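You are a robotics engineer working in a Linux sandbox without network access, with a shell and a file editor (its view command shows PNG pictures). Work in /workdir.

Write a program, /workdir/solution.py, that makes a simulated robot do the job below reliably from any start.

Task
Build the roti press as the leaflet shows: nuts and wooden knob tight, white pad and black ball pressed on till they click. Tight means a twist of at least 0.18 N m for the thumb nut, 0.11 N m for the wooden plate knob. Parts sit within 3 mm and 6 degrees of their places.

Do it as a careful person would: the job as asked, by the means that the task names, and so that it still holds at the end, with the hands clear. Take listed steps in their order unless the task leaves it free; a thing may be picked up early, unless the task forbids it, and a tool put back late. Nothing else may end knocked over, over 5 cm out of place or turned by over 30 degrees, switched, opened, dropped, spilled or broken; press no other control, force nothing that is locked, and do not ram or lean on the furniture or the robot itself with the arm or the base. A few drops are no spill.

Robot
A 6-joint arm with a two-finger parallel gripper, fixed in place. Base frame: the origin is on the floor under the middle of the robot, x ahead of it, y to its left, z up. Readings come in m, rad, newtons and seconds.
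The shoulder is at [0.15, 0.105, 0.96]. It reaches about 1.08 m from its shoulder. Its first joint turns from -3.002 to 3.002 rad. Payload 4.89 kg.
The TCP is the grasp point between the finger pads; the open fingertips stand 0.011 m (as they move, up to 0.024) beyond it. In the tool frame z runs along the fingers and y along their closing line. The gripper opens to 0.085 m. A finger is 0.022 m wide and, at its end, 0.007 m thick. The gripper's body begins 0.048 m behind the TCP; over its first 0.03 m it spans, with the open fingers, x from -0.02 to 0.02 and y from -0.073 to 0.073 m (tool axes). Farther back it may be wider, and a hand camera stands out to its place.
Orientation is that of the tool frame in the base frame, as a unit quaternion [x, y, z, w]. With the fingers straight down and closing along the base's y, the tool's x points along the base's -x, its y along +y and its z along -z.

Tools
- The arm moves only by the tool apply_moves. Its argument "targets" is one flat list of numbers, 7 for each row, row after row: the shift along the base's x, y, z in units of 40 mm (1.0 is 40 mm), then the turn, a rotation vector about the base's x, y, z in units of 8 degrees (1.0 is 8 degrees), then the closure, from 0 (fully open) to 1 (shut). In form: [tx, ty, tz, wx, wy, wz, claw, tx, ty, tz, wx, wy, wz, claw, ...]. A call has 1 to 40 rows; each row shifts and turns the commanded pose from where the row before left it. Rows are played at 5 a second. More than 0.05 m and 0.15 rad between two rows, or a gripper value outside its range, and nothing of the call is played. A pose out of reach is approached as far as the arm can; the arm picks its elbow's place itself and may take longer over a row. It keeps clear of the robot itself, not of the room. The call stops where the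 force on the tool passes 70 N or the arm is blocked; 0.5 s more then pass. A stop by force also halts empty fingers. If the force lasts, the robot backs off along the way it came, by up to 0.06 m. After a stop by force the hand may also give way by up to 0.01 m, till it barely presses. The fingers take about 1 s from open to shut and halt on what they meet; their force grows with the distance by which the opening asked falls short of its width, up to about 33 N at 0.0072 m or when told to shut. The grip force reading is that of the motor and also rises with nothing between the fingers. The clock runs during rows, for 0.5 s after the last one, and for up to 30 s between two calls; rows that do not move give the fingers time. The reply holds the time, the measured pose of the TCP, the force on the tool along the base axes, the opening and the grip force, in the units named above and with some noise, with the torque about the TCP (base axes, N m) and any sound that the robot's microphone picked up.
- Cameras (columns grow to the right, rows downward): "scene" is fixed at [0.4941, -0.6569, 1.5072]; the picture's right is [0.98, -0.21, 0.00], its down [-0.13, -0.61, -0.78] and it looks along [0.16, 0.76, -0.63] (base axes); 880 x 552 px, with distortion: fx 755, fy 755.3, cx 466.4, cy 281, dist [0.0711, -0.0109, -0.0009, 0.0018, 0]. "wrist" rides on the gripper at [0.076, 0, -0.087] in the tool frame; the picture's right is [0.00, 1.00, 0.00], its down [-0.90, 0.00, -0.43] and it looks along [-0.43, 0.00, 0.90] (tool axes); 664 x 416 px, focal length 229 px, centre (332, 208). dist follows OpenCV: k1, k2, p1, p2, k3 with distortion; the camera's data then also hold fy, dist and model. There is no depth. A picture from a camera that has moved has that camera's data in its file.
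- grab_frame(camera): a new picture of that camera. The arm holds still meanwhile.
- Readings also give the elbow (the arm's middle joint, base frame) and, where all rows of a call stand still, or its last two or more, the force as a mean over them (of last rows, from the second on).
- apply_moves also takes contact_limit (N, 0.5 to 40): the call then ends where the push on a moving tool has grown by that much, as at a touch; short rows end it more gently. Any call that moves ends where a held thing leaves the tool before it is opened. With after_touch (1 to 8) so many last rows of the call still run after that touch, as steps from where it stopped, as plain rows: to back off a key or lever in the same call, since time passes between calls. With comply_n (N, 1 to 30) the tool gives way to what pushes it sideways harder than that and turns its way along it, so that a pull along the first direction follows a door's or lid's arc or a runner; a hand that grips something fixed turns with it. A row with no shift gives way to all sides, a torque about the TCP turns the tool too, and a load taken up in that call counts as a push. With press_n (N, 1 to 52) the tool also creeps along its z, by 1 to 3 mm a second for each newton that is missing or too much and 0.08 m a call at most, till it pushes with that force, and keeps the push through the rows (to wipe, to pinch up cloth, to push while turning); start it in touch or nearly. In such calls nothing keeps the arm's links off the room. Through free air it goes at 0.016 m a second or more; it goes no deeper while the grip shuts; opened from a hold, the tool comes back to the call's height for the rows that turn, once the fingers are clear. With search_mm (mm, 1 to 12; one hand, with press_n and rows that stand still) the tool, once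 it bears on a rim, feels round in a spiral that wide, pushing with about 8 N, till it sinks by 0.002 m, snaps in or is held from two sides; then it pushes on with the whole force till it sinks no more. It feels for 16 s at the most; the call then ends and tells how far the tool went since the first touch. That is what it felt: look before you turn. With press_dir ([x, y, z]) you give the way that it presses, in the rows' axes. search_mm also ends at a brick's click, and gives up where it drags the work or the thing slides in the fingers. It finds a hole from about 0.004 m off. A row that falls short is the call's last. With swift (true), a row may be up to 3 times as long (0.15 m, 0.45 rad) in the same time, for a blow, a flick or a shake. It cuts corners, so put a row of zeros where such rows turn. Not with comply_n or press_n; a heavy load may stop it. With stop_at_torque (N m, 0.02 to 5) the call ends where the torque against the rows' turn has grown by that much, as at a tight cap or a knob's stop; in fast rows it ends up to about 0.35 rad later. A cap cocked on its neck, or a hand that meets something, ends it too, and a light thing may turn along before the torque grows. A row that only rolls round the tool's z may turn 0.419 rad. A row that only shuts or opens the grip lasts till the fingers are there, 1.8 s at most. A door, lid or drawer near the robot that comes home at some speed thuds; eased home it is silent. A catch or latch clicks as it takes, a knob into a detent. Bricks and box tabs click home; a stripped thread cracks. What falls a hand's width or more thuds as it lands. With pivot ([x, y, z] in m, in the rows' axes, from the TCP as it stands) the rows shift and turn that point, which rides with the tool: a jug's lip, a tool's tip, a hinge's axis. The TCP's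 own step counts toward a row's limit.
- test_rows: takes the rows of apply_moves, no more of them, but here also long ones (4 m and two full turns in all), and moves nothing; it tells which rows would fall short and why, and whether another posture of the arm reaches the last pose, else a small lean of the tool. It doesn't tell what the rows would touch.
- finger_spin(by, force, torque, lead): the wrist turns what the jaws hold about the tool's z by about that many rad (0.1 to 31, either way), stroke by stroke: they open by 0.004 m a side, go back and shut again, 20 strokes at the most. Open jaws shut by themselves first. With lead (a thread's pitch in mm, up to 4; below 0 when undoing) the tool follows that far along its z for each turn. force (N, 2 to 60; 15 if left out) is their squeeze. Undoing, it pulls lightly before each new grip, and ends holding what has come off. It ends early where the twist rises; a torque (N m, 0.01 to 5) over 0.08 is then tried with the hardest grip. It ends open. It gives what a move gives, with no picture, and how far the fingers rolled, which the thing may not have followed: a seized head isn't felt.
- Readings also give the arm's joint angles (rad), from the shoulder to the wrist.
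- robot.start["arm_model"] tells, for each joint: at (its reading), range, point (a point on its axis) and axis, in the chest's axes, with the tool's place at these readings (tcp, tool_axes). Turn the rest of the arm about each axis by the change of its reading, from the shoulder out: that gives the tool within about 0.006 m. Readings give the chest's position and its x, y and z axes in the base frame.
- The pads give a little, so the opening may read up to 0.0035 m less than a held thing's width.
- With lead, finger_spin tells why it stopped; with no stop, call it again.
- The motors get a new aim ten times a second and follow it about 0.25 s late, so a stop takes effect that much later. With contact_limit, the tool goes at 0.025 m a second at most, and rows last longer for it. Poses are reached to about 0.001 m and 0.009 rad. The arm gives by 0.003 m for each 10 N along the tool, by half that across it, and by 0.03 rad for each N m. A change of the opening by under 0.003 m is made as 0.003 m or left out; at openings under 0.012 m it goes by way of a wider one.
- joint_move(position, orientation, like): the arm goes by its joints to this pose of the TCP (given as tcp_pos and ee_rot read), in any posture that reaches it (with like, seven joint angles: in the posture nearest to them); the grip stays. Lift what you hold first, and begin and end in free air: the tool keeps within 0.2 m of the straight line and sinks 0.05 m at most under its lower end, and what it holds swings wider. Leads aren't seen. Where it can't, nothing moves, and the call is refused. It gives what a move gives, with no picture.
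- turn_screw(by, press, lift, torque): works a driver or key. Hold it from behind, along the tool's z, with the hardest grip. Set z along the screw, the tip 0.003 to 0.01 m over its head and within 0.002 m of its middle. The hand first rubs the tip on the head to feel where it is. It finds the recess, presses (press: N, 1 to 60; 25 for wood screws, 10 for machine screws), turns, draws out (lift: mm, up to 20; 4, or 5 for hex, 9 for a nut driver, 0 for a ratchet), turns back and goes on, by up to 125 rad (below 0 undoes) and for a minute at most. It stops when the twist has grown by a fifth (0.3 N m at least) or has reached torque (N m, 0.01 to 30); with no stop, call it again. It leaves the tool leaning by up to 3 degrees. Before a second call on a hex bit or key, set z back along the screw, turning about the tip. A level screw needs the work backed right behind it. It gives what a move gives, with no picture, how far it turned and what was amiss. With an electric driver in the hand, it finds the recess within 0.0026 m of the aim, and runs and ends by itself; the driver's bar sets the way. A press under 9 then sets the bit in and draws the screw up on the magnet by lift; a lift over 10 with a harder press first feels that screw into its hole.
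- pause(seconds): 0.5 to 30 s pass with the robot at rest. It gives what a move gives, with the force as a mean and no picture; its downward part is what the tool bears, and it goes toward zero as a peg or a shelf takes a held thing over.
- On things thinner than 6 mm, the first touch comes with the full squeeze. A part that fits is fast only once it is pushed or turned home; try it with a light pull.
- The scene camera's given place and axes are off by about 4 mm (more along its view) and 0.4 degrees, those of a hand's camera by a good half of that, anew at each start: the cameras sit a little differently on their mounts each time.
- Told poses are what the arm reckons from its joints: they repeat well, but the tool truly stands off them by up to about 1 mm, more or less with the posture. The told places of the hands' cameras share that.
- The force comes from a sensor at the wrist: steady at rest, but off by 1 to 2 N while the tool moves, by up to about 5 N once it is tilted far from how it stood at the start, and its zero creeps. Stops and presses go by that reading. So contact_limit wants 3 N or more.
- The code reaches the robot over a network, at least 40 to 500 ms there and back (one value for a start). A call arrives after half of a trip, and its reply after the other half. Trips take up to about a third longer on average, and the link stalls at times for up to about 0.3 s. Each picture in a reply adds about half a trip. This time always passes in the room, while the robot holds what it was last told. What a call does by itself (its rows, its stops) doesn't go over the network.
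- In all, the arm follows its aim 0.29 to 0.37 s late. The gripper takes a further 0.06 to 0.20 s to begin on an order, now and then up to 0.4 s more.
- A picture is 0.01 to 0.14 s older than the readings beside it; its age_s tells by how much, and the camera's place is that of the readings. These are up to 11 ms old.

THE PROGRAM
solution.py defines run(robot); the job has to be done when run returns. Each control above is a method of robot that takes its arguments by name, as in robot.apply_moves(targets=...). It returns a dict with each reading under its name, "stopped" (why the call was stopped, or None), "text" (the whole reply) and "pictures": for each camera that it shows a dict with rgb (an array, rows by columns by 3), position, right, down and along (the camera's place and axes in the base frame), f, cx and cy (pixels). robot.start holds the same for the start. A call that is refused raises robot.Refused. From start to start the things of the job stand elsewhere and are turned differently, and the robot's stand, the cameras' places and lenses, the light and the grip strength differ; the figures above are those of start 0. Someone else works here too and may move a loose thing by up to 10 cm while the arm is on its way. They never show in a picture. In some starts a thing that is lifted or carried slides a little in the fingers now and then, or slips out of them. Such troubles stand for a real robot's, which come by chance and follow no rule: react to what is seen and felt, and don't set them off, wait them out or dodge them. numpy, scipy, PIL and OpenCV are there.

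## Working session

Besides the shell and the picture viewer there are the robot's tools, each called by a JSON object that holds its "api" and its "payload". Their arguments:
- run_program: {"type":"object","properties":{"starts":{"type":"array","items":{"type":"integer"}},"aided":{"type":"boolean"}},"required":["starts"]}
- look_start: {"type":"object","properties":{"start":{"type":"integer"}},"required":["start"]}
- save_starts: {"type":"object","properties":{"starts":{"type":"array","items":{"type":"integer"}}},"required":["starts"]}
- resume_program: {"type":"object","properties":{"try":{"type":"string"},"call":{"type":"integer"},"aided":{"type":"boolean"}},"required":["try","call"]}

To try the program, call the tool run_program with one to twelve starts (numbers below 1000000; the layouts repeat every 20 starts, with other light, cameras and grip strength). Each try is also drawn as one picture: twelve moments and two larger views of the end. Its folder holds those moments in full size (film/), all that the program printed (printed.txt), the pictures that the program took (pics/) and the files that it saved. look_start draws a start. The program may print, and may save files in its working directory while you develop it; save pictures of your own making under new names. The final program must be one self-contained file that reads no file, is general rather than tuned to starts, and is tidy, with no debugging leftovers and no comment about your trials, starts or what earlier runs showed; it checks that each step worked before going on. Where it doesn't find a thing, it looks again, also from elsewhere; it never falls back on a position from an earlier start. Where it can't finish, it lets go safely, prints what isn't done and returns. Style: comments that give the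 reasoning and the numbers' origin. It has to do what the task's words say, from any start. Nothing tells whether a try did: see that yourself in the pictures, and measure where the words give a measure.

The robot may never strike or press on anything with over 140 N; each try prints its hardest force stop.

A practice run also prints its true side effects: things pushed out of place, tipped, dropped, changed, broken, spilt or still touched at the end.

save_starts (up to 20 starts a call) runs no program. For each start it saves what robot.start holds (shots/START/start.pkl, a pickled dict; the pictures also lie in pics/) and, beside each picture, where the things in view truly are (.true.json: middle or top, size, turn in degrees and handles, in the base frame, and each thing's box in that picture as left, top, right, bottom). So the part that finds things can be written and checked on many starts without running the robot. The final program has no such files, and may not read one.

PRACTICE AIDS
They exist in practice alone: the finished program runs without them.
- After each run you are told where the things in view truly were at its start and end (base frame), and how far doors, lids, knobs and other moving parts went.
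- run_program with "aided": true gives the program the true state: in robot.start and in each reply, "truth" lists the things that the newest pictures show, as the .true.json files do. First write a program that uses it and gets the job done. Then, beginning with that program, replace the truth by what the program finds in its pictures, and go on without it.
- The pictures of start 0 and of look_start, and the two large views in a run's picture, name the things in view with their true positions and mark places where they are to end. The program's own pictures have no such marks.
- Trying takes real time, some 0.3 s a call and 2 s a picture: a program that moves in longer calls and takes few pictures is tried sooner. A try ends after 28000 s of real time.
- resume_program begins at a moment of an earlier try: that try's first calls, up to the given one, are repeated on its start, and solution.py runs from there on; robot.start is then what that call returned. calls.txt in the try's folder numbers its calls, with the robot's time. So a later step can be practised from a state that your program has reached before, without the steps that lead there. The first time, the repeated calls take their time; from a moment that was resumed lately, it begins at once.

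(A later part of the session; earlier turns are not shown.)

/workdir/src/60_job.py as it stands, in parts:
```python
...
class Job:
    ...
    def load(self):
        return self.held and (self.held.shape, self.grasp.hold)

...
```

```bash
cd /workdir && sed -n 261,503p src/60_job.py; cat dev/lib.py; cat dev/devsol.py; cat dev/build.py; ls dev runs
```

```text
    def let_go(self, spare=8 * MM):
        """Opens and rises clear of the part, which keeps the pose that it has in the hand."""
        part, self.held = self.held, None
        part.T = self.arm.tool @ self.grasp.hold
        self.arm.grip(self.grasp.width + spare)
        self.arm.move(self.arm.within_reach(raised(self.arm.tool, self.grasp.above + 0.01)), step=0.02)
        return part

    def set_down(self, seat=None, away_from=None):
        """Sets the held part on a free spot."""
        part, grasp = self.held, self.grasp
        part.T = self.arm.tool @ grasp.hold
        T = self.plan.free_spot(part, grasp, seat, away_from)
        T = self.plan.free_spot(part, grasp) if T is None else T
        if T is None:
            raise Trouble("there is no free spot")
        trace('set down', part.kind.name, T)
        tool = grasp.tool(T)
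        # The last 0.06 m go by feel, in case a part has been moved there.
        self.go(self.arm.within_reach(raised(tool, 0.06)))
        self.arm.move(raised(tool, 0.02), raised(tool, -0.01), rest=0, contact_limit=5)
        self.check()
        trace('touch', (self.arm.tool - tool)[:3, 3] * 1e3)
        if (self.arm.tool - tool)[2, 3] > 0.012:
            self.arm.move(raised(self.arm.tool, 0.03), rest=0)
            raise Trouble("something lies on the spot", T[:3, 3])
        self.let_go(0.012)
        part.T = flat((*part.T[:2, 3], T[2, 3]), yaw_of(part.T))
        self.bench.loose.append(part)

    def shift(self, part, seat=None, away_from=None, depth=0):
        """Moves a part to a better spot, or, if it is hemmed in, first the one that is in the way."""
        if self.plan.any_grasp(part):
            self.pick(part, lambda: self.plan.any_grasp(part))
            return self.set_down(seat, away_from)
        blockers = self.plan.in_the_way(part)
        if not blockers or depth > 2:
            self.plan.failed.clear()
            raise Trouble(f"the {part.kind.name} cannot be grasped", part.middle)
        self.shift(blockers[0], next(s for s in self.steps[::-1] if s.kind is blockers[0].kind), part.middle, depth + 1)

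    def fetch(self, seat):
        """Takes a part for the seat; one that the upright hand cannot get at is first brought nearer."""
        for _ in range(5):
            parts = sorted((part for part in self.bench.loose if part.kind is seat.kind and not part.stuck),
                           key=lambda part: apart(part.middle, Arm.SHOULDER))
            if not parts:
                raise Trouble(f"no {seat.kind.name} is in sight")
            for part in parts:
                if self.plan.direct(part, part.T, seat):
                    return self.pick(part, lambda: self.plan.direct(part, part.T, seat))
            self.shift(next((part for part in parts if self.plan.any_grasp(part)), parts[0]), seat)
        raise Trouble(f"no {seat.kind.name} can be grasped upright")

    # ---- fitting

    def aim(self, seat):
        """Looks straight down on the seat; returns the pose that the held part has to get."""
        bench, grasp, kind = self.bench, self.grasp, seat.kind
        turn = self.plan.seating(seat, grasp)[1]
        carrier, T = self.plan.seat_pose(seat)
        hover = raised(grasp.tool(turned(T, turn * UP)), seat.slide + 0.025)
        height = (hover @ CAMERA_ON_TOOL)[2, 3] - T[2, 3]
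        points = [T[:3, 3] - (kind is LEVER) * 0.05 * heading(facing_of(hover))]
        if kind is PLATE:
            # The plate hides all that is under it, so the base is seen from beside.
            points, height = sorted(apply(T, [(0, -0.19, 0), (0, 0.19, 0)]), key=lambda p: apart(p, Arm.SHOULDER)), 0.24
        view = self.look_down(points, facing_of(hover), max(height, 0.17))
        if not self.check_hold(view) and not self.held.regrasped:
            self.held.regrasped = True
            self.set_down(seat)
            raise Trouble(f"the {kind.name} has shifted in the fingers", bench.loose[-1].middle)
        # First all of what carries the seat, then what is nearest to the seat.
        self.mask_held(view)
        hiding = [(part.shape, part.T) for part in bench.fitted if part is not carrier]
        if seat.on:
            # Plate and lever have play along their axles.
            found, support = refine([view], carrier.shape, carrier.T, (1.5, 2, 0, 0, 0, 0.7), hiding, (6, 4, 3, 2, 1.5))
        else:
            found, support = self.fit_base([view], carrier.T, (2, 2, 0, 0, 0, 0.7), (6, 4, 3, 2, 1.5))
        trace('carrier', inverse(bench.base.T) @ found, support)
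        if support < 0.35:
            raise Trouble("the press is no longer where it was", bench.base.middle)
        if seat.on:
            carrier.T = found
        else:
            bench.move_base(found)
        T = self.plan.seat_pose(seat)[1]
        if kind not in (PLATE, LEVER):
            view.clear &= view.outline(NEAR_SEAT, T)
            local, support = refine([view], carrier.shape, carrier.T, (0.7, 0.7, 0, 0, 0, 0), hiding, (2, 1.5, 1.5))
            trace('local', (local - carrier.T)[:3, 3] * 1e3, support)
            T = shifted(T, (local - carrier.T)[:3, 3])
        return turned(T, turn * UP)

    def height_over(self, T):
        return (self.arm.tool @ self.grasp.hold)[2, 3] - T[2, 3]

    def lower_onto(self, seat, T):
        """Lowers the held part onto its studs, feeling round for them if it lands on top."""
        arm, tool = self.arm, self.grasp.tool(T)
        # A thread takes hold 6 mm over the seat and a snap 2 mm over it; a miss stops at the stud's top.
        home = 7.3 * MM if seat.torque else 4.5 * MM if seat.clicks else 3 * MM
        self.go(raised(tool, seat.slide + 0.01))
        arm.settle(raised(tool, seat.slide + 0.01))
        arm.move(raised(tool, -3 * MM), rest=0, contact_limit=4 if seat.kind.period == 0 else 6)
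        trace('touch', (arm.tool @ self.grasp.hold - T)[:3, 3] * 1e3)
        # Rubbing on a stud can end the move as well; a search would then drag the press about, so it comes last.
        for push in ({"press_n": 8}, {"press_n": 10, "search_mm": 3}, {"press_n": 10, "search_mm": 5}, None):
            self.check()
            if self.height_over(T) > home:
                self.check_hold(arm.look())   # a part that has slid down seems to stand too high
            if self.height_over(T) < home:
                return
            if push is None or (seat.kind in (PLATE, LEVER) and "search_mm" in push):
                break
            arm.play(arm.still(6), **push)
            trace('search', (arm.tool @ self.grasp.hold - T)[:3, 3] * 1e3)
        arm.move(raised(arm.tool, seat.slide + 0.015 - self.height_over(T)), step=0.01, rest=0)
        raise Trouble(f"the {seat.kind.name} did not go on")

    def screw(self, seat, T):
        """Runs the part down its thread in long strokes of the wrist, then tightens it."""
        arm, (at, _, width, beyond) = self.arm, seat.kind.grips[0]
        centre = (arm.tool @ self.grasp.hold)[:3, 3]
        if apart(centre, T[:3, 3]) < 1.2 * MM:
            centre[:2] = T[:2, 3]
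        # The hand lets go and centres itself on the stud, or it would drag the press round as it turns.
        self.held = None
        arm.grip(width + 8 * MM)
        tool = pointing((*centre[:2], T[2, 3] + 5.5 * MM + at[2] - beyond + finger_reach(width)), facing_of(arm.tool))
        arm.move(tool, rest=1)
        arm.settle(tool)
        # Each thread is six turns long at 1 mm a turn; the last half turn is left to finger_spin.
        left, end, stopped = 5.5 * 2 * np.pi, Arm.ROLL - 0.05, None
        while left > 0.1 and not stopped:
            stroke = min(left, 2 * end)
            arm.play(arm.roll(-end - arm.reply["joint angles"][-1]) + [arm.row(-UP * MM * stroke / (2 * np.pi))])
            start = arm.reply["joint angles"][-1]
            arm.grip(width - 3 * MM)
            stopped = arm.play(arm.roll(stroke), stop_at_torque=0.12)
            left -= arm.reply["joint angles"][-1] - start
            arm.grip(width + 8 * MM)
        arm.play(arm.roll(-0.8 - arm.reply["joint angles"][-1]))
        for _ in range(5):
            tight = "rose to the torque" in arm.note(self.robot.finger_spin(by=9.0, torque=seat.torque, lead=1.0))["text"]
            if tight:
                break
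        trace('screwed', left, (arm.tool @ self.grasp.hold - T)[:3, 3] * 1e3)
        arm.grip(width + 8 * MM)
        arm.move(raised(tool, 0.03), step=0.02)
        return tight

    def press(self, part, clicks):
        """Pushes on the part's flat top with the shut fingertips till it clicks; a grip would slide at about 30 N."""
        arm = self.arm
        top = part.T[:3, 3] + (part.shape.size[2] + finger_reach(0)) * UP
        tool = pointing(top, facing_of(arm.tool))
        arm.grip(0)
        arm.move(raised(tool, 8 * MM), rest=1)
        arm.move(raised(tool, -6 * MM), rest=0, contact_limit=4)
        trace('on top', (arm.tool - tool)[:3, 3] * 1e3)
        for force in (14, 24, 34, 46):
            if arm.clicks == clicks:
                arm.play(arm.still(8), press_n=force)
                trace('pressed', force, (arm.tool - tool)[:3, 3] * 1e3)
        # The arm's aim lies 0.3 mm a newton under where it stands, so it gets less far than it is sent.
        arm.move(raised(arm.tool, 0.03), step=0.01, rest=0)
        arm.grip(self.grasp.opening, rest=1)
        return arm.clicks > clicks

    def locate(self, part, T):
        """Finds a part that has just been put on; True if it is where it belongs."""
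        kind, long = part.kind, part.kind in (PLATE, LEVER)
        for overhead in ((True,) if long else (False, True)):
            view = self.look_down([T[:3, 3]], facing_of(self.arm.tool), 0.3 if long else 0.17) if overhead else self.arm.look()
            found, score = self.bench.judge([view], kind, T, (3, 3, 0, 0, 0, 2), (6, 4, 3, 2, 1.5))
            off = inverse(T) @ found
            trace('placed', off[:3, 3] * 1e3, np.degrees(yaw_of(off)), score)
            if score > 0.4 and np.abs(off[:2, 3]).max() < 3 * MM and abs(yaw_of(off)) < 3 * DEG:
                part.T = found if long else T
                return True
        return False

    def fit(self, seat):
        if not self.held:
            self.fetch(seat)
        part, clicks = self.held, self.arm.clicks
        T = self.aim(seat)
        self.lower_onto(seat, T)
        if seat.torque:
            fast = self.screw(seat, T)
        else:
            self.let_go()
            fast = not seat.clicks or self.press(part, clicks)
        if not self.locate(part, T):
            raise Trouble(f"the {seat.kind.name} is not on its seat", T[:3, 3])
        self.bench.fitted.append(part)
        if not fast:
            print(f"not done: the {seat.kind.name} is on, but it did not", "get tight" if seat.torque else "click")

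    def build(self):
        self.survey()
        troubles, trouble = 0, None
        while self.done < len(self.steps):
            trace('=== step', self.done, self.steps[self.done].kind.name)
            try:
                if trouble and (trouble.at is not None or not self.held):
                    self.look_again(trouble.at)
                self.fit(self.steps[self.done])
                self.done, troubles, trouble = self.done + 1, 0, None
            except Trouble as new:
                trace('TROUBLE', new)
                troubles, trouble = troubles + 1, new
                if troubles > 4:
                    raise
                print(f"trying again: {trouble}")

    def leave(self):
        """Puts down what is still held and takes the hand clear of the press."""
        if self.held:
            try:
                self.set_down()
            except Trouble:
                if self.held:
                    self.arm.move(raised(self.arm.tool, -0.3), rest=0, contact_limit=5)
                    self.let_go()
        if self.bench.base:
            self.look_down([self.bench.base.middle], self.arm.outward(self.bench.base.middle), 0.25)


def run(robot):
    job = Job(robot)
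    try:
        job.build()
    except (Trouble, robot.Refused) as trouble:
        print(f"stopped: {trouble}")
        print("not fitted:", ", ".join(seat.kind.name for seat in job.steps[job.done:]))
    try:
        job.leave()
    except (Trouble, robot.Refused) as trouble:
        print(f"could not clear the hand: {trouble}")
import sys,os,glob,pickle,time,json
for f in sorted(glob.glob('/workdir/src/*.py')): exec(compile(open(f).read(),f,'exec'))
sys.path.insert(0,'/workdir/dev')
from mont import mont
np.set_printoptions(precision=2,suppress=True,linewidth=200)
def overlay(v,items,pad=12,scale=3,size=None,masked=False,box=None):
    P=np.vstack([v.edges(S,T,masked=masked)[1] for S,T in items]+[np.zeros((0,2))])
    if box is None:
        lo=np.clip(P.min(0)-pad,0,np.array(v.rgb.shape[1::-1])-20).astype(int); hi=np.maximum(np.minimum(P.max(0)+pad,v.rgb.shape[1::-1]).astype(int),lo+20)
    else: lo,hi=np.array(box[:2]),np.array(box[2:])
    im=v.rgb[lo[1]:hi[1],lo[0]:hi[0]]; im=(255*(im/255)**0.7).astype(np.uint8)
    if size: scale=min(size[0]/im.shape[1],size[1]/im.shape[0])
    im=cv2.resize(im,None,fx=scale,fy=scale,interpolation=cv2.INTER_CUBIC)
    for p in P.clip(-5e3,5e3): cv2.circle(im,tuple(np.rint(((p-lo+.5)*scale-.5)*4).astype(int)),3,(0,255,0),-1,cv2.LINE_AA,2)
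    return im
def fmt(T): return '[%.1f %.1f %.1f | %.1f t%.1f]'%(*(T[:3,3]*1e3),np.degrees(yaw_of(T)),np.degrees(tilt_of(T)))
class Spy:
    """logs every call to trace.txt and keeps the pictures' readings"""
    def __init__(s,robot):
        s.r=robot; s.start=robot.start; s.Refused=robot.Refused; s.f=open('trace.txt','w'); s.n=0; s.last=robot.start; s.truth=robot.start.get('truth'); s.meta={}
    def __getattr__(s,name):
        def call(**kw):
            t=time.time(); r=getattr(s.r,name)(**kw); s.n+=1
            if r.get('truth'): s.truth=r['truth']
            k={a:(round(b,3) if isinstance(b,float) else b) for a,b in kw.items() if a!='targets'}
            if 'targets' in kw:
                a=np.array(kw['targets']).reshape(-1,7); k['d']='%d:%s/%s/c%.2f'%(len(a),a[:,:3].sum(0)*40,a[:,3:6].sum(0)*8,a[-1,6])
            if 'tcp_pos' in r:
                s.last=r
                ex=[l for l in r['text'].split('\n') if not l.startswith(('t:','tcp_pos','ee_rot','contact_force','wrist_torque','gripper_','joint angles','elbow','chest','joints allow','mean force'))]
                print('#%d'%s.n,name[:6],k,'t%.0f'%r['t'],np.array(r['tcp_pos'])*1e3,'F',np.array(r.get('mean force',r['contact_force'])),'M',np.array(r['wrist_torque']),'w%.1f/%.0f'%(r['gripper_width']*1e3,r['gripper_force']),*ex,file=s.f,flush=True)
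            else:
                print('#%d'%s.n,name,k,file=s.f,flush=True)
                s.meta[s.n]=dict(opening=s.last['gripper_width'],tcp=s.last['tcp_pos'],q=s.last['ee_rot'],truth=r.get('truth'))
                json.dump(s.meta,open('meta.json','w'))
            return r
        return call
    def log(s,*a): print('   ',*a,file=s.f,flush=True)
def views_of(run,mount=None):
    """{spy number: View} for the wrist pictures of a run"""
    meta=json.load(open(run+'/meta.json')); out={}
    files=sorted(f for f in glob.glob(run+'/pics/*_*.png') if not os.path.basename(f).startswith('000'))
    files.sort(key=lambda f:int(os.path.basename(f).split('_')[0]))
    class D(dict):
        def __getitem__(s,n):
            f=dict.__getitem__(s,n); c=json.load(open(f[:-4]+'.json')); c['rgb']=cv2.imread(f)[:,:,::-1].copy()
            return View(c,mount,meta[str(n)]['opening']) if 'wrist' in f else View(c)
    return D(zip(sorted(map(int,meta)),files[-len(meta):]))
def offline_survey(run,parts=True):
    """redoes the survey's perception from a run's pictures"""
    V=views_of(run); tr=open(run+'/trace.txt').read().split('stock')[0]
    ns=[int(l.split()[0][1:]) for l in tr.split('\n') if 'grab_frame' in l]
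    vs=[V[n] for n in ns]; fan,close,outer=vs[:4],vs[4:8],vs[8:]
    b=Bench(); base=[float(x) for x in tr.split(' base [')[1].split(' t0')[0].replace('|','').split()]
    M,q=b.calibrate(close+fan,flat(np.array(base[:3])*MM,base[3]*DEG))
    for v in outer: v.set_mount(M)
    b.find_leaflet(fan); views=[b.mask_leaflet(v) for v in fan+outer]; b.find_table(views)
    if parts: b.find_parts(views,{k:k.count for k in KINDS},b.base.T[:3,3],0.8); b.find_trays(views)
    return b,views,M
exec(open('/workdir/dev/lib.py').read())
import traceback
_run = run
def run(robot):
    global trace
    r = Spy(robot)
    def trace(*words):
        out = []
        for w in words:
            if isinstance(w, np.ndarray) and w.shape == (4, 4): out.append(fmt(w))
            elif isinstance(w, (float, np.floating)): out.append('%.2f' % w)
            else: out.append(w)
        r.log(*out)
    t0 = time.time(); c0 = time.process_time()
    try:
        _run(r)
    except Exception:
        r.log(traceback.format_exc()); print(traceback.format_exc()[-600:])
    print('real %.0f cpu %.0f sim %.0f calls %d' % (time.time() - t0, time.process_time() - c0, r.last['t'], r.n))
import glob,re
text=open('/workdir/dev/doc.txt').read()+''.join(open(f).read() for f in sorted(glob.glob('/workdir/src/*.py')))
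text=text.replace("def trace(*words):\n    pass\n\n\n","")
lines=[l for l in text.split('\n') if not l.strip().startswith('trace(') and not re.search(r'\.score = ',l)]
text='\n'.join(lines)
assert 'trace' not in text and '.score' not in text, [l for l in lines if 'trace' in l or '.score' in l]
compile(text,'solution.py','exec')
open('/workdir/dev/final.py','w').write(text)
print(len(lines),'lines; longest',max(map(len,lines)))
dev:
__pycache__
b0.pkl
b1.pkl
b10.pkl
b11.pkl
b12.pkl
b13.pkl
b14.pkl
b15.pkl
b16.pkl
b17.pkl
b18.pkl
b19.pkl
b2.pkl
b3.pkl
b4.pkl
b5.pkl
b6.pkl
b7.pkl
b8.pkl
b9.pkl
build.py
cam.py
crop.py
devsol.py
doc.txt
ex.py
exp1.py
exp_jam.py
exp_survey.py
final.py
fitdims.py
held.py
lib.py
m0.py
m1.py
m2.py
m3.py
m4.py
m5.py
mkbench.py
mont.py
mount4.npy
pics.py
show.py
src_v1
t_ball.py
t_base.py
t_far.py
t_leaf.py
t_plan.py
t_survey.py
t_tall.py
t_tray.py
t_x.py
tr.sh

runs:
002_start4
003_start4
004_start4
005_start4
006_start4
007_start4
008_start0
008_start1
008_start2
008_start3
008_start5
008_start6
009_start0
009_start1
009_start2
009_start6
010_start3
010_start5
010_start7
010_start8
011_start3
011_start5
011_start7
011_start8
012_start5
013_start10
013_start11
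013_start12
013_start13
013_start14
013_start15
013_start16
013_start17
013_start18
013_start19
013_start4
013_start9
014_start10
014_start14
014_start15
014_start17
014_start3
014_start7
015_start11
015_start12
015_start23
015_start27
015_start34
015_start35
```

```bash
cd /workdir && cat dev/t_x.py; cat dev/pics.py; cat dev/crop.py; cat dev/mont.py; cat dev/held.py; grep -v '^#' runs/015_start23/trace.txt | cut -c1-170 | head -150
```

```text
exec(open('/workdir/dev/lib.py').read())
run='runs/015_start12'
b,views,M=offline_survey(run,False)
V=views_of(run,M); tr=open(run+'/trace.txt').read().split('\n')
def pics(step,tag):
    out=[]; on=False
    for i,l in enumerate(tr):
        if '=== step' in l: on=l.split()[2]==str(step)
        if on and 'grab_frame' in l and tr[i+1].strip().startswith(tag): out.append(int(l.split()[0][1:]))
    return out
v=V[pics(16,'in hand')[0]]
L=b.base.T@pose((0,0,0.073))
T,q=refine([v],LEVER.shape,L,(1.5,2,0,0,0,.7),reaches=(3,2,1.5)); print(fmt(inverse(b.base.T)@T),q)
v2=V[pics(11,'gripped')[0]]; v3=V[pics(11,'in hand')[0]]
P=[p for p in tr if 'both' in p][-1]
g=lambda v,box,s:cv2.resize((255*(v.rgb[box[1]:box[3],box[0]:box[2]]/255)**0.7).astype(np.uint8),None,fx=s,fy=s,interpolation=cv2.INTER_CUBIC)
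mont([overlay(v,[(LEVER.shape,L)],box=(300,60,420,180),scale=5),g(v,(300,60,420,180),5),g(v2,(250,0,410,160),3.75),g(v3,(250,0,410,160),3.75)],2,'/workdir/v/m.png',1)
exec(open('/workdir/dev/lib.py').read())
# usage: cols scale run:n,n,n ...
ims=[]
for a in sys.argv[3:]:
    run,ns=a.split(':'); V=views_of('runs/'+run)
    for n in ns.split(','):
        n=sorted(V)[int(n[1:])] if n[0]=='i' else int(n)
        ims.append((255*(V[n].rgb/255)**0.75).astype(np.uint8))
mont(ims,int(sys.argv[1]),'/workdir/v/m.png',float(sys.argv[2]))
exec(open('/workdir/dev/lib.py').read())
# usage: cols scale x0,y0,x1,y1 run:n,n,n ...
x0,y0,x1,y1=map(int,sys.argv[3].split(','))
ims=[]
for a in sys.argv[4:]:
    run,ns=a.split(':'); V=views_of('runs/'+run)
    for n in ns.split(','):
        n=sorted(V)[int(n[1:])] if n[0]=='i' else int(n)
        im=(255*(V[n].rgb[y0:y1,x0:x1]/255)**0.7).astype(np.uint8)
        ims.append(cv2.resize(im,None,fx=float(sys.argv[2]),fy=float(sys.argv[2]),interpolation=cv2.INTER_CUBIC))
mont(ims,int(sys.argv[1]),'/workdir/v/m.png',1)
import pickle,cv2,numpy as np,sys
def mont(ims,cols,out,scale=1.0,labels=None):
    ims=[cv2.resize(np.ascontiguousarray(i),None,fx=scale,fy=scale,interpolation=cv2.INTER_CUBIC if scale>1 else cv2.INTER_AREA) for i in ims]
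    h=max(i.shape[0] for i in ims); w=max(i.shape[1] for i in ims)
    rows=(len(ims)+cols-1)//cols
    M=np.zeros((rows*h,cols*w,3),np.uint8)
    for k,i in enumerate(ims):
        y,x=k//cols*h,k%cols*w
        M[y:y+i.shape[0],x:x+i.shape[1]]=i[:,:,::-1]
        if labels: cv2.putText(M,str(labels[k]),(x+3,y+14),0,0.5,(0,255,255),1)
    cv2.imwrite(out,M)
exec(open('/workdir/dev/lib.py').read())
for run in sys.argv[1:]:
    m=json.load(open(run+'/meta.json')); tr=open(run+'/trace.txt').read().split('\n')
    tag={}
    for i,l in enumerate(tr):
        if 'grab_frame' in l: tag[l.split()[0][1:]]=tr[i+1].split()[0] if tr[i+1].startswith(' ') else ''
    prev=None; print(run)
    for n,d in m.items():
        if tag.get(n) not in ('gripped','in') or not d['truth']: continue
        T=pose(d['tcp'],Rotation.from_quat(d['q']).as_rotvec())
        c=[(np.linalg.norm(apply(inverse(T),t['centre'])-[0,0,0.022]),t) for t in d['truth'] if 'base' not in t['name']]
        dist,t=min(c,key=lambda c:c[0])
        if dist>0.06: continue
        p=apply(inverse(T),t['centre'])*1e3; yaw=(t['yaw']-np.degrees(facing_of(T))+45)%90-45
        cur=np.r_[p,yaw,t['tilt']]
        if tag[n]=='gripped': prev=cur
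        elif prev is not None and (np.abs(cur-prev)[:3].max()>1.3 or cur[4]>0): print('  ',n,t['name'],prev,'->',cur)
    leaflet 0.82
    base [642.9 333.3 740.7 | -38.4 t0.0] 0.90 mount [-1.48 -2.02 -2.41]
    stock upper plate:0.67 missing []
    trays [832.5 77.3 740.7 | 45.1 t0.0] [365.3 550.8 740.7 | 35.3 t0.0] 0.77 0.69
    === step 0 low block
    overhead low block [821.2 176.6 744.6 | 132.1 t0.0] 0.97 [-0.31  0.12  0.  ]
    both [821.1 176.6 744.5 | 132.0 t0.0] 0.95 over floor -0.15 cost 3.05
    gripped [-0.97  0.43  0.  ] 0.74 hold [ 0.6   0.39 28.46] seen [ 0.    0.   -0.05] 0.73
    load 1.50
    in hand [ 0.    0.01 -0.49] 0.79 was 0.73
    carrier [-0.0 0.1 0.0 | -0.1 t0.0] 0.87
    local [ 0.   -0.02  0.  ] 0.82
    touch [-0.    0.01 -0.44]
    placed [-0.01 -0.17  0.  ] -0.08 0.77
    === step 1 low block
    overhead low block [869.5 113.1 744.4 | 166.4 t0.0] 0.94 [-0.34  0.16  0.  ]
    both [869.6 113.2 744.9 | 166.4 t0.0] 0.95 over floor 0.22 cost 0.00
    gripped [0.23 0.48 0.  ] 0.88 hold [ 0.08  0.65 31.28] seen [ 0.    0.   -0.03] 0.88
    load 0.50
    in hand [ 0.01 -0.02 -0.2 ] 0.84 was 0.88
    carrier [0.2 0.1 0.0 | -0.1 t0.0] 0.77
    local [-0.02 -0.06  0.  ] 0.82
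    touch [-0.01 -0.02  0.17]
    placed [-0.01  0.12  0.  ] -0.37 0.79
    === step 2 upper plate
    overhead upper plate [293.4 549.9 742.1 | -144.8 t0.0] 0.74 [ 0.13 -1.01  0.  ]
    both [292.8 549.7 744.1 | -144.9 t0.0] 0.71 over floor -0.58 cost 0.01
    gripped [-0.49  0.92  0.  ] 0.67 hold [30.05  0.54 35.45] seen [ 0.02 -0.    0.22] 0.71
    load 5.20
    in hand [-0.   -0.03 -0.34] 0.55 was 0.71
    carrier [-0.7 -0.2 0.0 | -0.3 t0.0] 0.88
    touch [ 0.37  0.21 -0.87]
    placed [-0.32  1.04  0.  ] 0.68 0.83
    === step 3 cap
    overhead cap [588.2 192.2 740.7 | 107.8 t0.0] 0.72 [-0.01  0.25  0.  ]
    both [587.9 192.3 740.1 | 107.9 t0.0] 0.79 over floor -0.55 cost 0.00
    gripped [0.32 0.1  0.  ] 0.75 hold [-0.18  0.37 23.96] seen [ 0.   -0.   -0.02] 0.72
    load 1.00
    in hand [-0.    0.   -0.04] 0.72 was 0.72
    carrier [0.5 -0.3 0.0 | 0.2 t0.0] 0.75
    local [-0.   -0.03  0.  ] 0.73
    touch [ 0.18  0.33 -0.91]
    placed [0.45 0.91 0.  ] -0.13 0.79
    === step 4 cap
    overhead cap [789.0 33.9 744.4 | 136.2 t0.0] 0.97 [-0.01  0.02  0.  ]
    both [788.8 34.1 744.7 | 136.1 t0.0] 0.94 over floor 0.08 cost 0.09
    gripped [-0.56  0.13  0.  ] 0.90 hold [ 0.47  0.59 23.02] seen [-0.    0.    0.04] 0.90
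    load 0.00
    in hand [ 0.   -0.    0.07] 0.76 was 0.90
    carrier [0.7 0.6 0.0 | 0.2 t0.0] 0.57
    local [-0.85  0.06  0.  ] 0.69
    touch [ 0.73 -0.04 22.35]
    in hand [ 0.   -0.    0.14] 0.88 was 0.90
    search [0.2  0.06 3.71]
    in hand [0.01 0.02 0.11] 0.84 was 0.90
    search [-0.32 -1.07  0.11]
    placed [-0.09  0.62  0.  ] 0.36 0.78
    === step 5 thumb nut
    overhead thumb nut [844.0 -21.1 744.3 | 0.0 t0.0] 0.92 [-0.11  0.21  0.  ]
    both [844.0 -20.9 744.7 | 0.0 t0.0] 0.90 over floor -0.00 cost 0.00
    gripped [0.01 0.23 0.  ] 0.72 hold [-0.02  0.41 29.04] seen [ 0.    0.   -0.01] 0.72
    load 0.90
    in hand [ 0.02  0.01 -0.05] 0.83 was 0.72
    carrier [-0.1 -0.5 0.0 | 0.1 t0.0] 0.50
    local [-0.17  0.1   0.  ] 0.36
    touch [0.3  0.23 9.71]
    in hand [ 0.   0.  -0.4] 0.83 was 0.72
    search [0.47 0.33 9.93]
    in hand [ 0.    0.   -0.38] 0.85 was 0.72
    search [-1.49  0.12  5.85]
    screwed -0.00 [-0.79  0.34  0.05]
    placed [-0.91  1.21  0.  ] -0.00 0.94
    === step 6 thumb nut
    overhead thumb nut [887.6 23.0 744.6 | 0.0 t0.0] 0.88 [-0.18  0.38  0.  ]
    both [887.6 23.0 745.3 | 0.0 t0.0] 0.90 over floor 0.66 cost 0.00
    gripped [-0.84  0.53  0.  ] 0.81 hold [ 0.3   0.41 29.23] seen [-0.    0.    0.11] 0.81
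    load 0.80
    in hand [ 0.    0.   -0.16] 0.94 was 0.81
    carrier [0.5 0.8 0.0 | 0.2 t0.0] 0.56
    local [ 0.55 -0.2   0.  ] 0.57
    touch [ 0.31 -0.08 10.53]
    in hand [ 0.    0.01 -0.08] 0.91 was 0.81
    search [ 0.26  0.26 10.37]
    in hand [ 0.    0.   -0.08] 0.96 was 0.81
    search [-3.15  0.65  6.33]
    screwed -0.00 [-3.63  0.33 -0.87]
    placed [-1.34  2.59  0.  ] 0.00 0.96
    === step 7 wooden knob
    overhead wooden knob [745.1 -9.5 744.2 | 0.0 t0.0] 0.83 [-0.02  0.42  0.  ]
    both [745.1 -9.6 744.4 | 0.0 t0.0] 0.82 over floor -0.27 cost 0.00
    gripped [0.47 0.36 0.  ] 0.79 hold [-0.09  0.44 38.87] seen [ 0.    0.   -0.01] 0.79
    load 0.60
    in hand [-0.   -0.01  0.43] 0.78 was 0.79
    carrier [-1.7 0.3 44.5 | 0.3 t0.0] 0.77
    local [-0.03  0.25  0.  ] 0.70
    touch [-0.15  0.28  5.79]
    screwed 0.00 [-0.15 -0.32 -0.11]
    placed [-0.99 -0.35  0.  ] 0.00 0.71
    === step 8 white pad
    overhead white pad [690.0 45.6 745.5 | 0.0 t0.0] 1.00 [ 1.08 -0.09  0.  ]
    both [690.0 45.6 743.6 | 0.0 t0.0] 0.69 over floor -1.11 cost 0.00
    gripped [-0.1  -0.12  0.  ] 0.85 hold [ 0.3   0.41 31.79] seen [-0.   -0.    0.03] 0.85
    load -0.10
    in hand [-0.   -0.   -0.67] 0.85 was 0.85
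    carrier [-1.6 -1.7 44.5 | 0.1 t0.0] 0.72
    local [0.03 0.09 0.  ] 0.67
    touch [ 0.12 -0.14  0.74]
    on top [-0.24  0.53  0.65]
    pressed 14 [0.16 0.63 0.35]
    pressed 24 [ 0.16  0.43 -0.35]
    placed [-0.49  0.03  0.  ] -0.00 0.90
    === step 9 tall block
    overhead tall block [865.5 220.6 744.7 | 136.0 t0.0] 0.98 [0.22 0.15 0.  ]
    both [865.6 220.8 744.5 | 135.9 t0.0] 0.94 over floor -0.16 cost 0.08
    gripped [ 0.31 -0.03  0.  ] 0.83 hold [-0.23  0.38 54.36] seen [ 0.01 -0.   -0.14] 0.86
    load 0.50
    in hand [-0.01 -0.01 -0.12] 0.91 was 0.86
    carrier [-2.1 -1.8 0.0 | 0.4 t0.0] 0.87
    local [-0.02  0.27  0.  ] 0.79
    touch [ 0.24 -0.23 -0.25]
    placed [0.08 0.29 0.  ] 0.54 0.83
    === step 10 tall block
    overhead tall block [965.9 238.2 740.9 | 165.4 t0.0] 0.95 [0.51 0.27 0.  ]
    both [965.9 238.3 740.5 | 165.4 t0.0] 0.93 over floor -0.21 cost 0.61
    gripped [-0.04  0.1   0.  ] 0.90 hold [ 3.19  0.2  53.59] seen [-0.01  0.   -0.13] 0.90
    load 0.40
    set down tall block [866.5 208.0 744.7 | 119.9 t0.0]
    touch [ 0.28  0.09 -0.41]
    overhead tall block [866.4 208.4 744.7 | 120.2 t0.0] 0.98 [-0.28  0.44  0.  ]
    both [866.6 208.5 745.1 | 119.7 t0.0] 0.98 over floor 0.43 cost 0.13
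    gripped [0.41 0.47 0.  ] 0.91 hold [ 0.34  0.91 54.49] seen [ 0.    0.   -0.06] 0.91
    load 0.40
    in hand [-0.02 -0.07 -0.12] 0.92 was 0.91
    carrier [-0.1 2.3 0.0 | -0.8 t0.0] 0.81
    local [-0.02 -0.1   0.  ] 0.77
    touch [ 0.3  -0.23  0.  ]
    placed [-0.53  0.48  0.  ] 0.50 0.88
    === step 11 lever
    overhead lever [415.9 513.9 744.4 | 35.3 t0.0] 0.92 [-0.15 -0.63  0.  ]
    both [416.1 513.9 744.5 | 35.3 t0.0] 0.83 over floor -0.19 cost 0.00
    gripped [-0.07  0.15  0.  ] 0.74 hold [20.14  0.1  27.43] seen [-0.    0.    0.58] 0.68
    load 1.90
    in hand [0.01 0.09 4.15] 0.90 was 0.68
    carrier [0.0 0.0 0.0 | -0.0 t0.0] 0.00
    TROUBLE the press is no longer where it was
    === step 11 lever
    base again [642.6 333.3 740.7 | -38.3 t0.0] 0.62
    stock missing []
    in hand [-0.01  0.08  0.4 ] 0.88 was 0.68
    carrier [0.0 -0.0 0.0 | -0.0 t0.0] 0.00
```

```bash
cd /workdir && python3 - <<'E'
import json
m=json.load(open('runs/015_start23/meta.json'))
for n in ['332']:
    for t in m[n]['truth']: print(t)
print([ (n,len(d['truth'] or []), [t['centre'] for t in (d['truth'] or []) if 'base' in t['name']]) for n,d in list(m.items())[::6]])
E
grep -n -B1 'in hand' runs/015_start23/trace.txt | grep grab | awk '{print $1}' | tr '\n' ' '
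```

```text
{'name': 'roti press base', 'centre': [0.643, 0.332, 0.792], 'size': [0.31, 0.17, 0.104], 'yaw': -38.0, 'tilt': 0, 'foot_top_z': [0.74, 0.844]}
{'name': 'upper press plate', 'centre': [0.626, 0.345, 0.797], 'size': [0.193, 0.15, 0.027], 'yaw': -38.0, 'tilt': 0, 'foot_top_z': [0.784, 0.811]}
{'name': 'press lever', 'centre': [0.641, 0.335, 0.882], 'size': [0.253, 0.12, 0.026], 'yaw': -38.0, 'tilt': 0, 'foot_top_z': [0.868, 0.896]}
{'name': 'low bearing block', 'centre': [0.587, 0.44, 0.782], 'size': [0.052, 0.02, 0.021], 'yaw': -38.0, 'tilt': 0, 'foot_top_z': [0.772, 0.793]}
{'name': 'bearing cap', 'centre': [0.588, 0.439, 0.799], 'size': [0.052, 0.02, 0.013], 'yaw': 142.0, 'tilt': 0, 'foot_top_z': [0.793, 0.806]}
{'name': 'low bearing block', 'centre': [0.525, 0.36, 0.782], 'size': [0.052, 0.02, 0.021], 'yaw': 142.0, 'tilt': 0, 'foot_top_z': [0.772, 0.793]}
{'name': 'bearing cap', 'centre': [0.526, 0.36, 0.799], 'size': [0.052, 0.02, 0.013], 'yaw': -39.0, 'tilt': 0, 'foot_top_z': [0.793, 0.806]}
{'name': 'tall bearing block', 'centre': [0.759, 0.303, 0.796], 'size': [0.052, 0.02, 0.049], 'yaw': -37.0, 'tilt': 0, 'foot_top_z': [0.772, 0.821]}
{'name': 'bearing cap', 'centre': [0.742, 0.124, 0.75], 'size': [0.052, 0.02, 0.013], 'yaw': -46.0, 'tilt': 0, 'foot_top_z': [0.744, 0.757]}
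{'name': 'tall bearing block', 'centre': [0.698, 0.225, 0.796], 'size': [0.052, 0.02, 0.049], 'yaw': 142.0, 'tilt': 0, 'foot_top_z': [0.772, 0.821]}
{'name': 'bearing cap', 'centre': [0.833, 0.076, 0.75], 'size': [0.052, 0.02, 0.013], 'yaw': -48.0, 'tilt': 0, 'foot_top_z': [0.744, 0.757]}
{'name': 'thumb nut', 'centre': [0.575, 0.449, 0.813], 'size': [0.026, 0.026, 0.015], 'yaw': 165.0, 'tilt': 0, 'foot_top_z': [0.806, 0.821]}
{'name': 'thumb nut', 'centre': [0.513, 0.371, 0.813], 'size': [0.026, 0.026, 0.015], 'yaw': 158.0, 'tilt': 0, 'foot_top_z': [0.806, 0.821]}
{'name': 'thumb nut', 'centre': [0.974, 0.08, 0.751], 'size': [0.026, 0.026, 0.015], 'yaw': -118.0, 'tilt': 0, 'foot_top_z': [0.744, 0.759]}
{'name': 'thumb nut', 'centre': [0.995, 0.124, 0.751], 'size': [0.026, 0.026, 0.015], 'yaw': 143.0, 'tilt': 0, 'foot_top_z': [0.744, 0.759]}
{'name': 'pressure pad', 'centre': [0.643, 0.332, 0.802], 'size': [0.024, 0.024, 0.021], 'yaw': -83.0, 'tilt': 0, 'foot_top_z': [0.792, 0.813]}
[('3', 16, [[0.643, 0.332, 0.792]]), ('15', 16, [[0.643, 0.332, 0.792]]), ('27', 16, [[0.643, 0.332, 0.792]]), ('45', 16, [[0.643, 0.332, 0.792]]), ('62', 16, [[0.643, 0.332, 0.792]]), ('81', 16, [[0.643, 0.332, 0.792]]), ('99', 16, [[0.643, 0.332, 0.792]]), ('118', 16, [[0.643, 0.332, 0.792]]), ('166', 16, [[0.643, 0.332, 0.792]]), ('212', 16, [[0.643, 0.332, 0.792]]), ('257', 16, [[0.643, 0.332, 0.792]]), ('281', 16, [[0.643, 0.332, 0.792]]), ('302', 16, [[0.643, 0.332, 0.792]]), ('324', 16, [[0.643, 0.332, 0.792]]), ('338', 16, [[0.643, 0.332, 0.792]]), ('350', 16, [[0.643, 0.332, 0.792]]), ('362', 16, [[0.643, 0.332, 0.792]])]
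48-#39 74-#55 99-#70 125-#87 150-#102 160-#108 164-#110 186-#124 193-#127 197-#129 251-#174 259-#178 263-#180 314-#222 368-#265 403-#287 449-#317 474-#332 488-#340 502-#348 516-#356 530-#364 
```

```bash
cd /workdir && python3 dev/pics.py 2 1.3 015_start23:102,124,174,332
```

```text
(no output)
```

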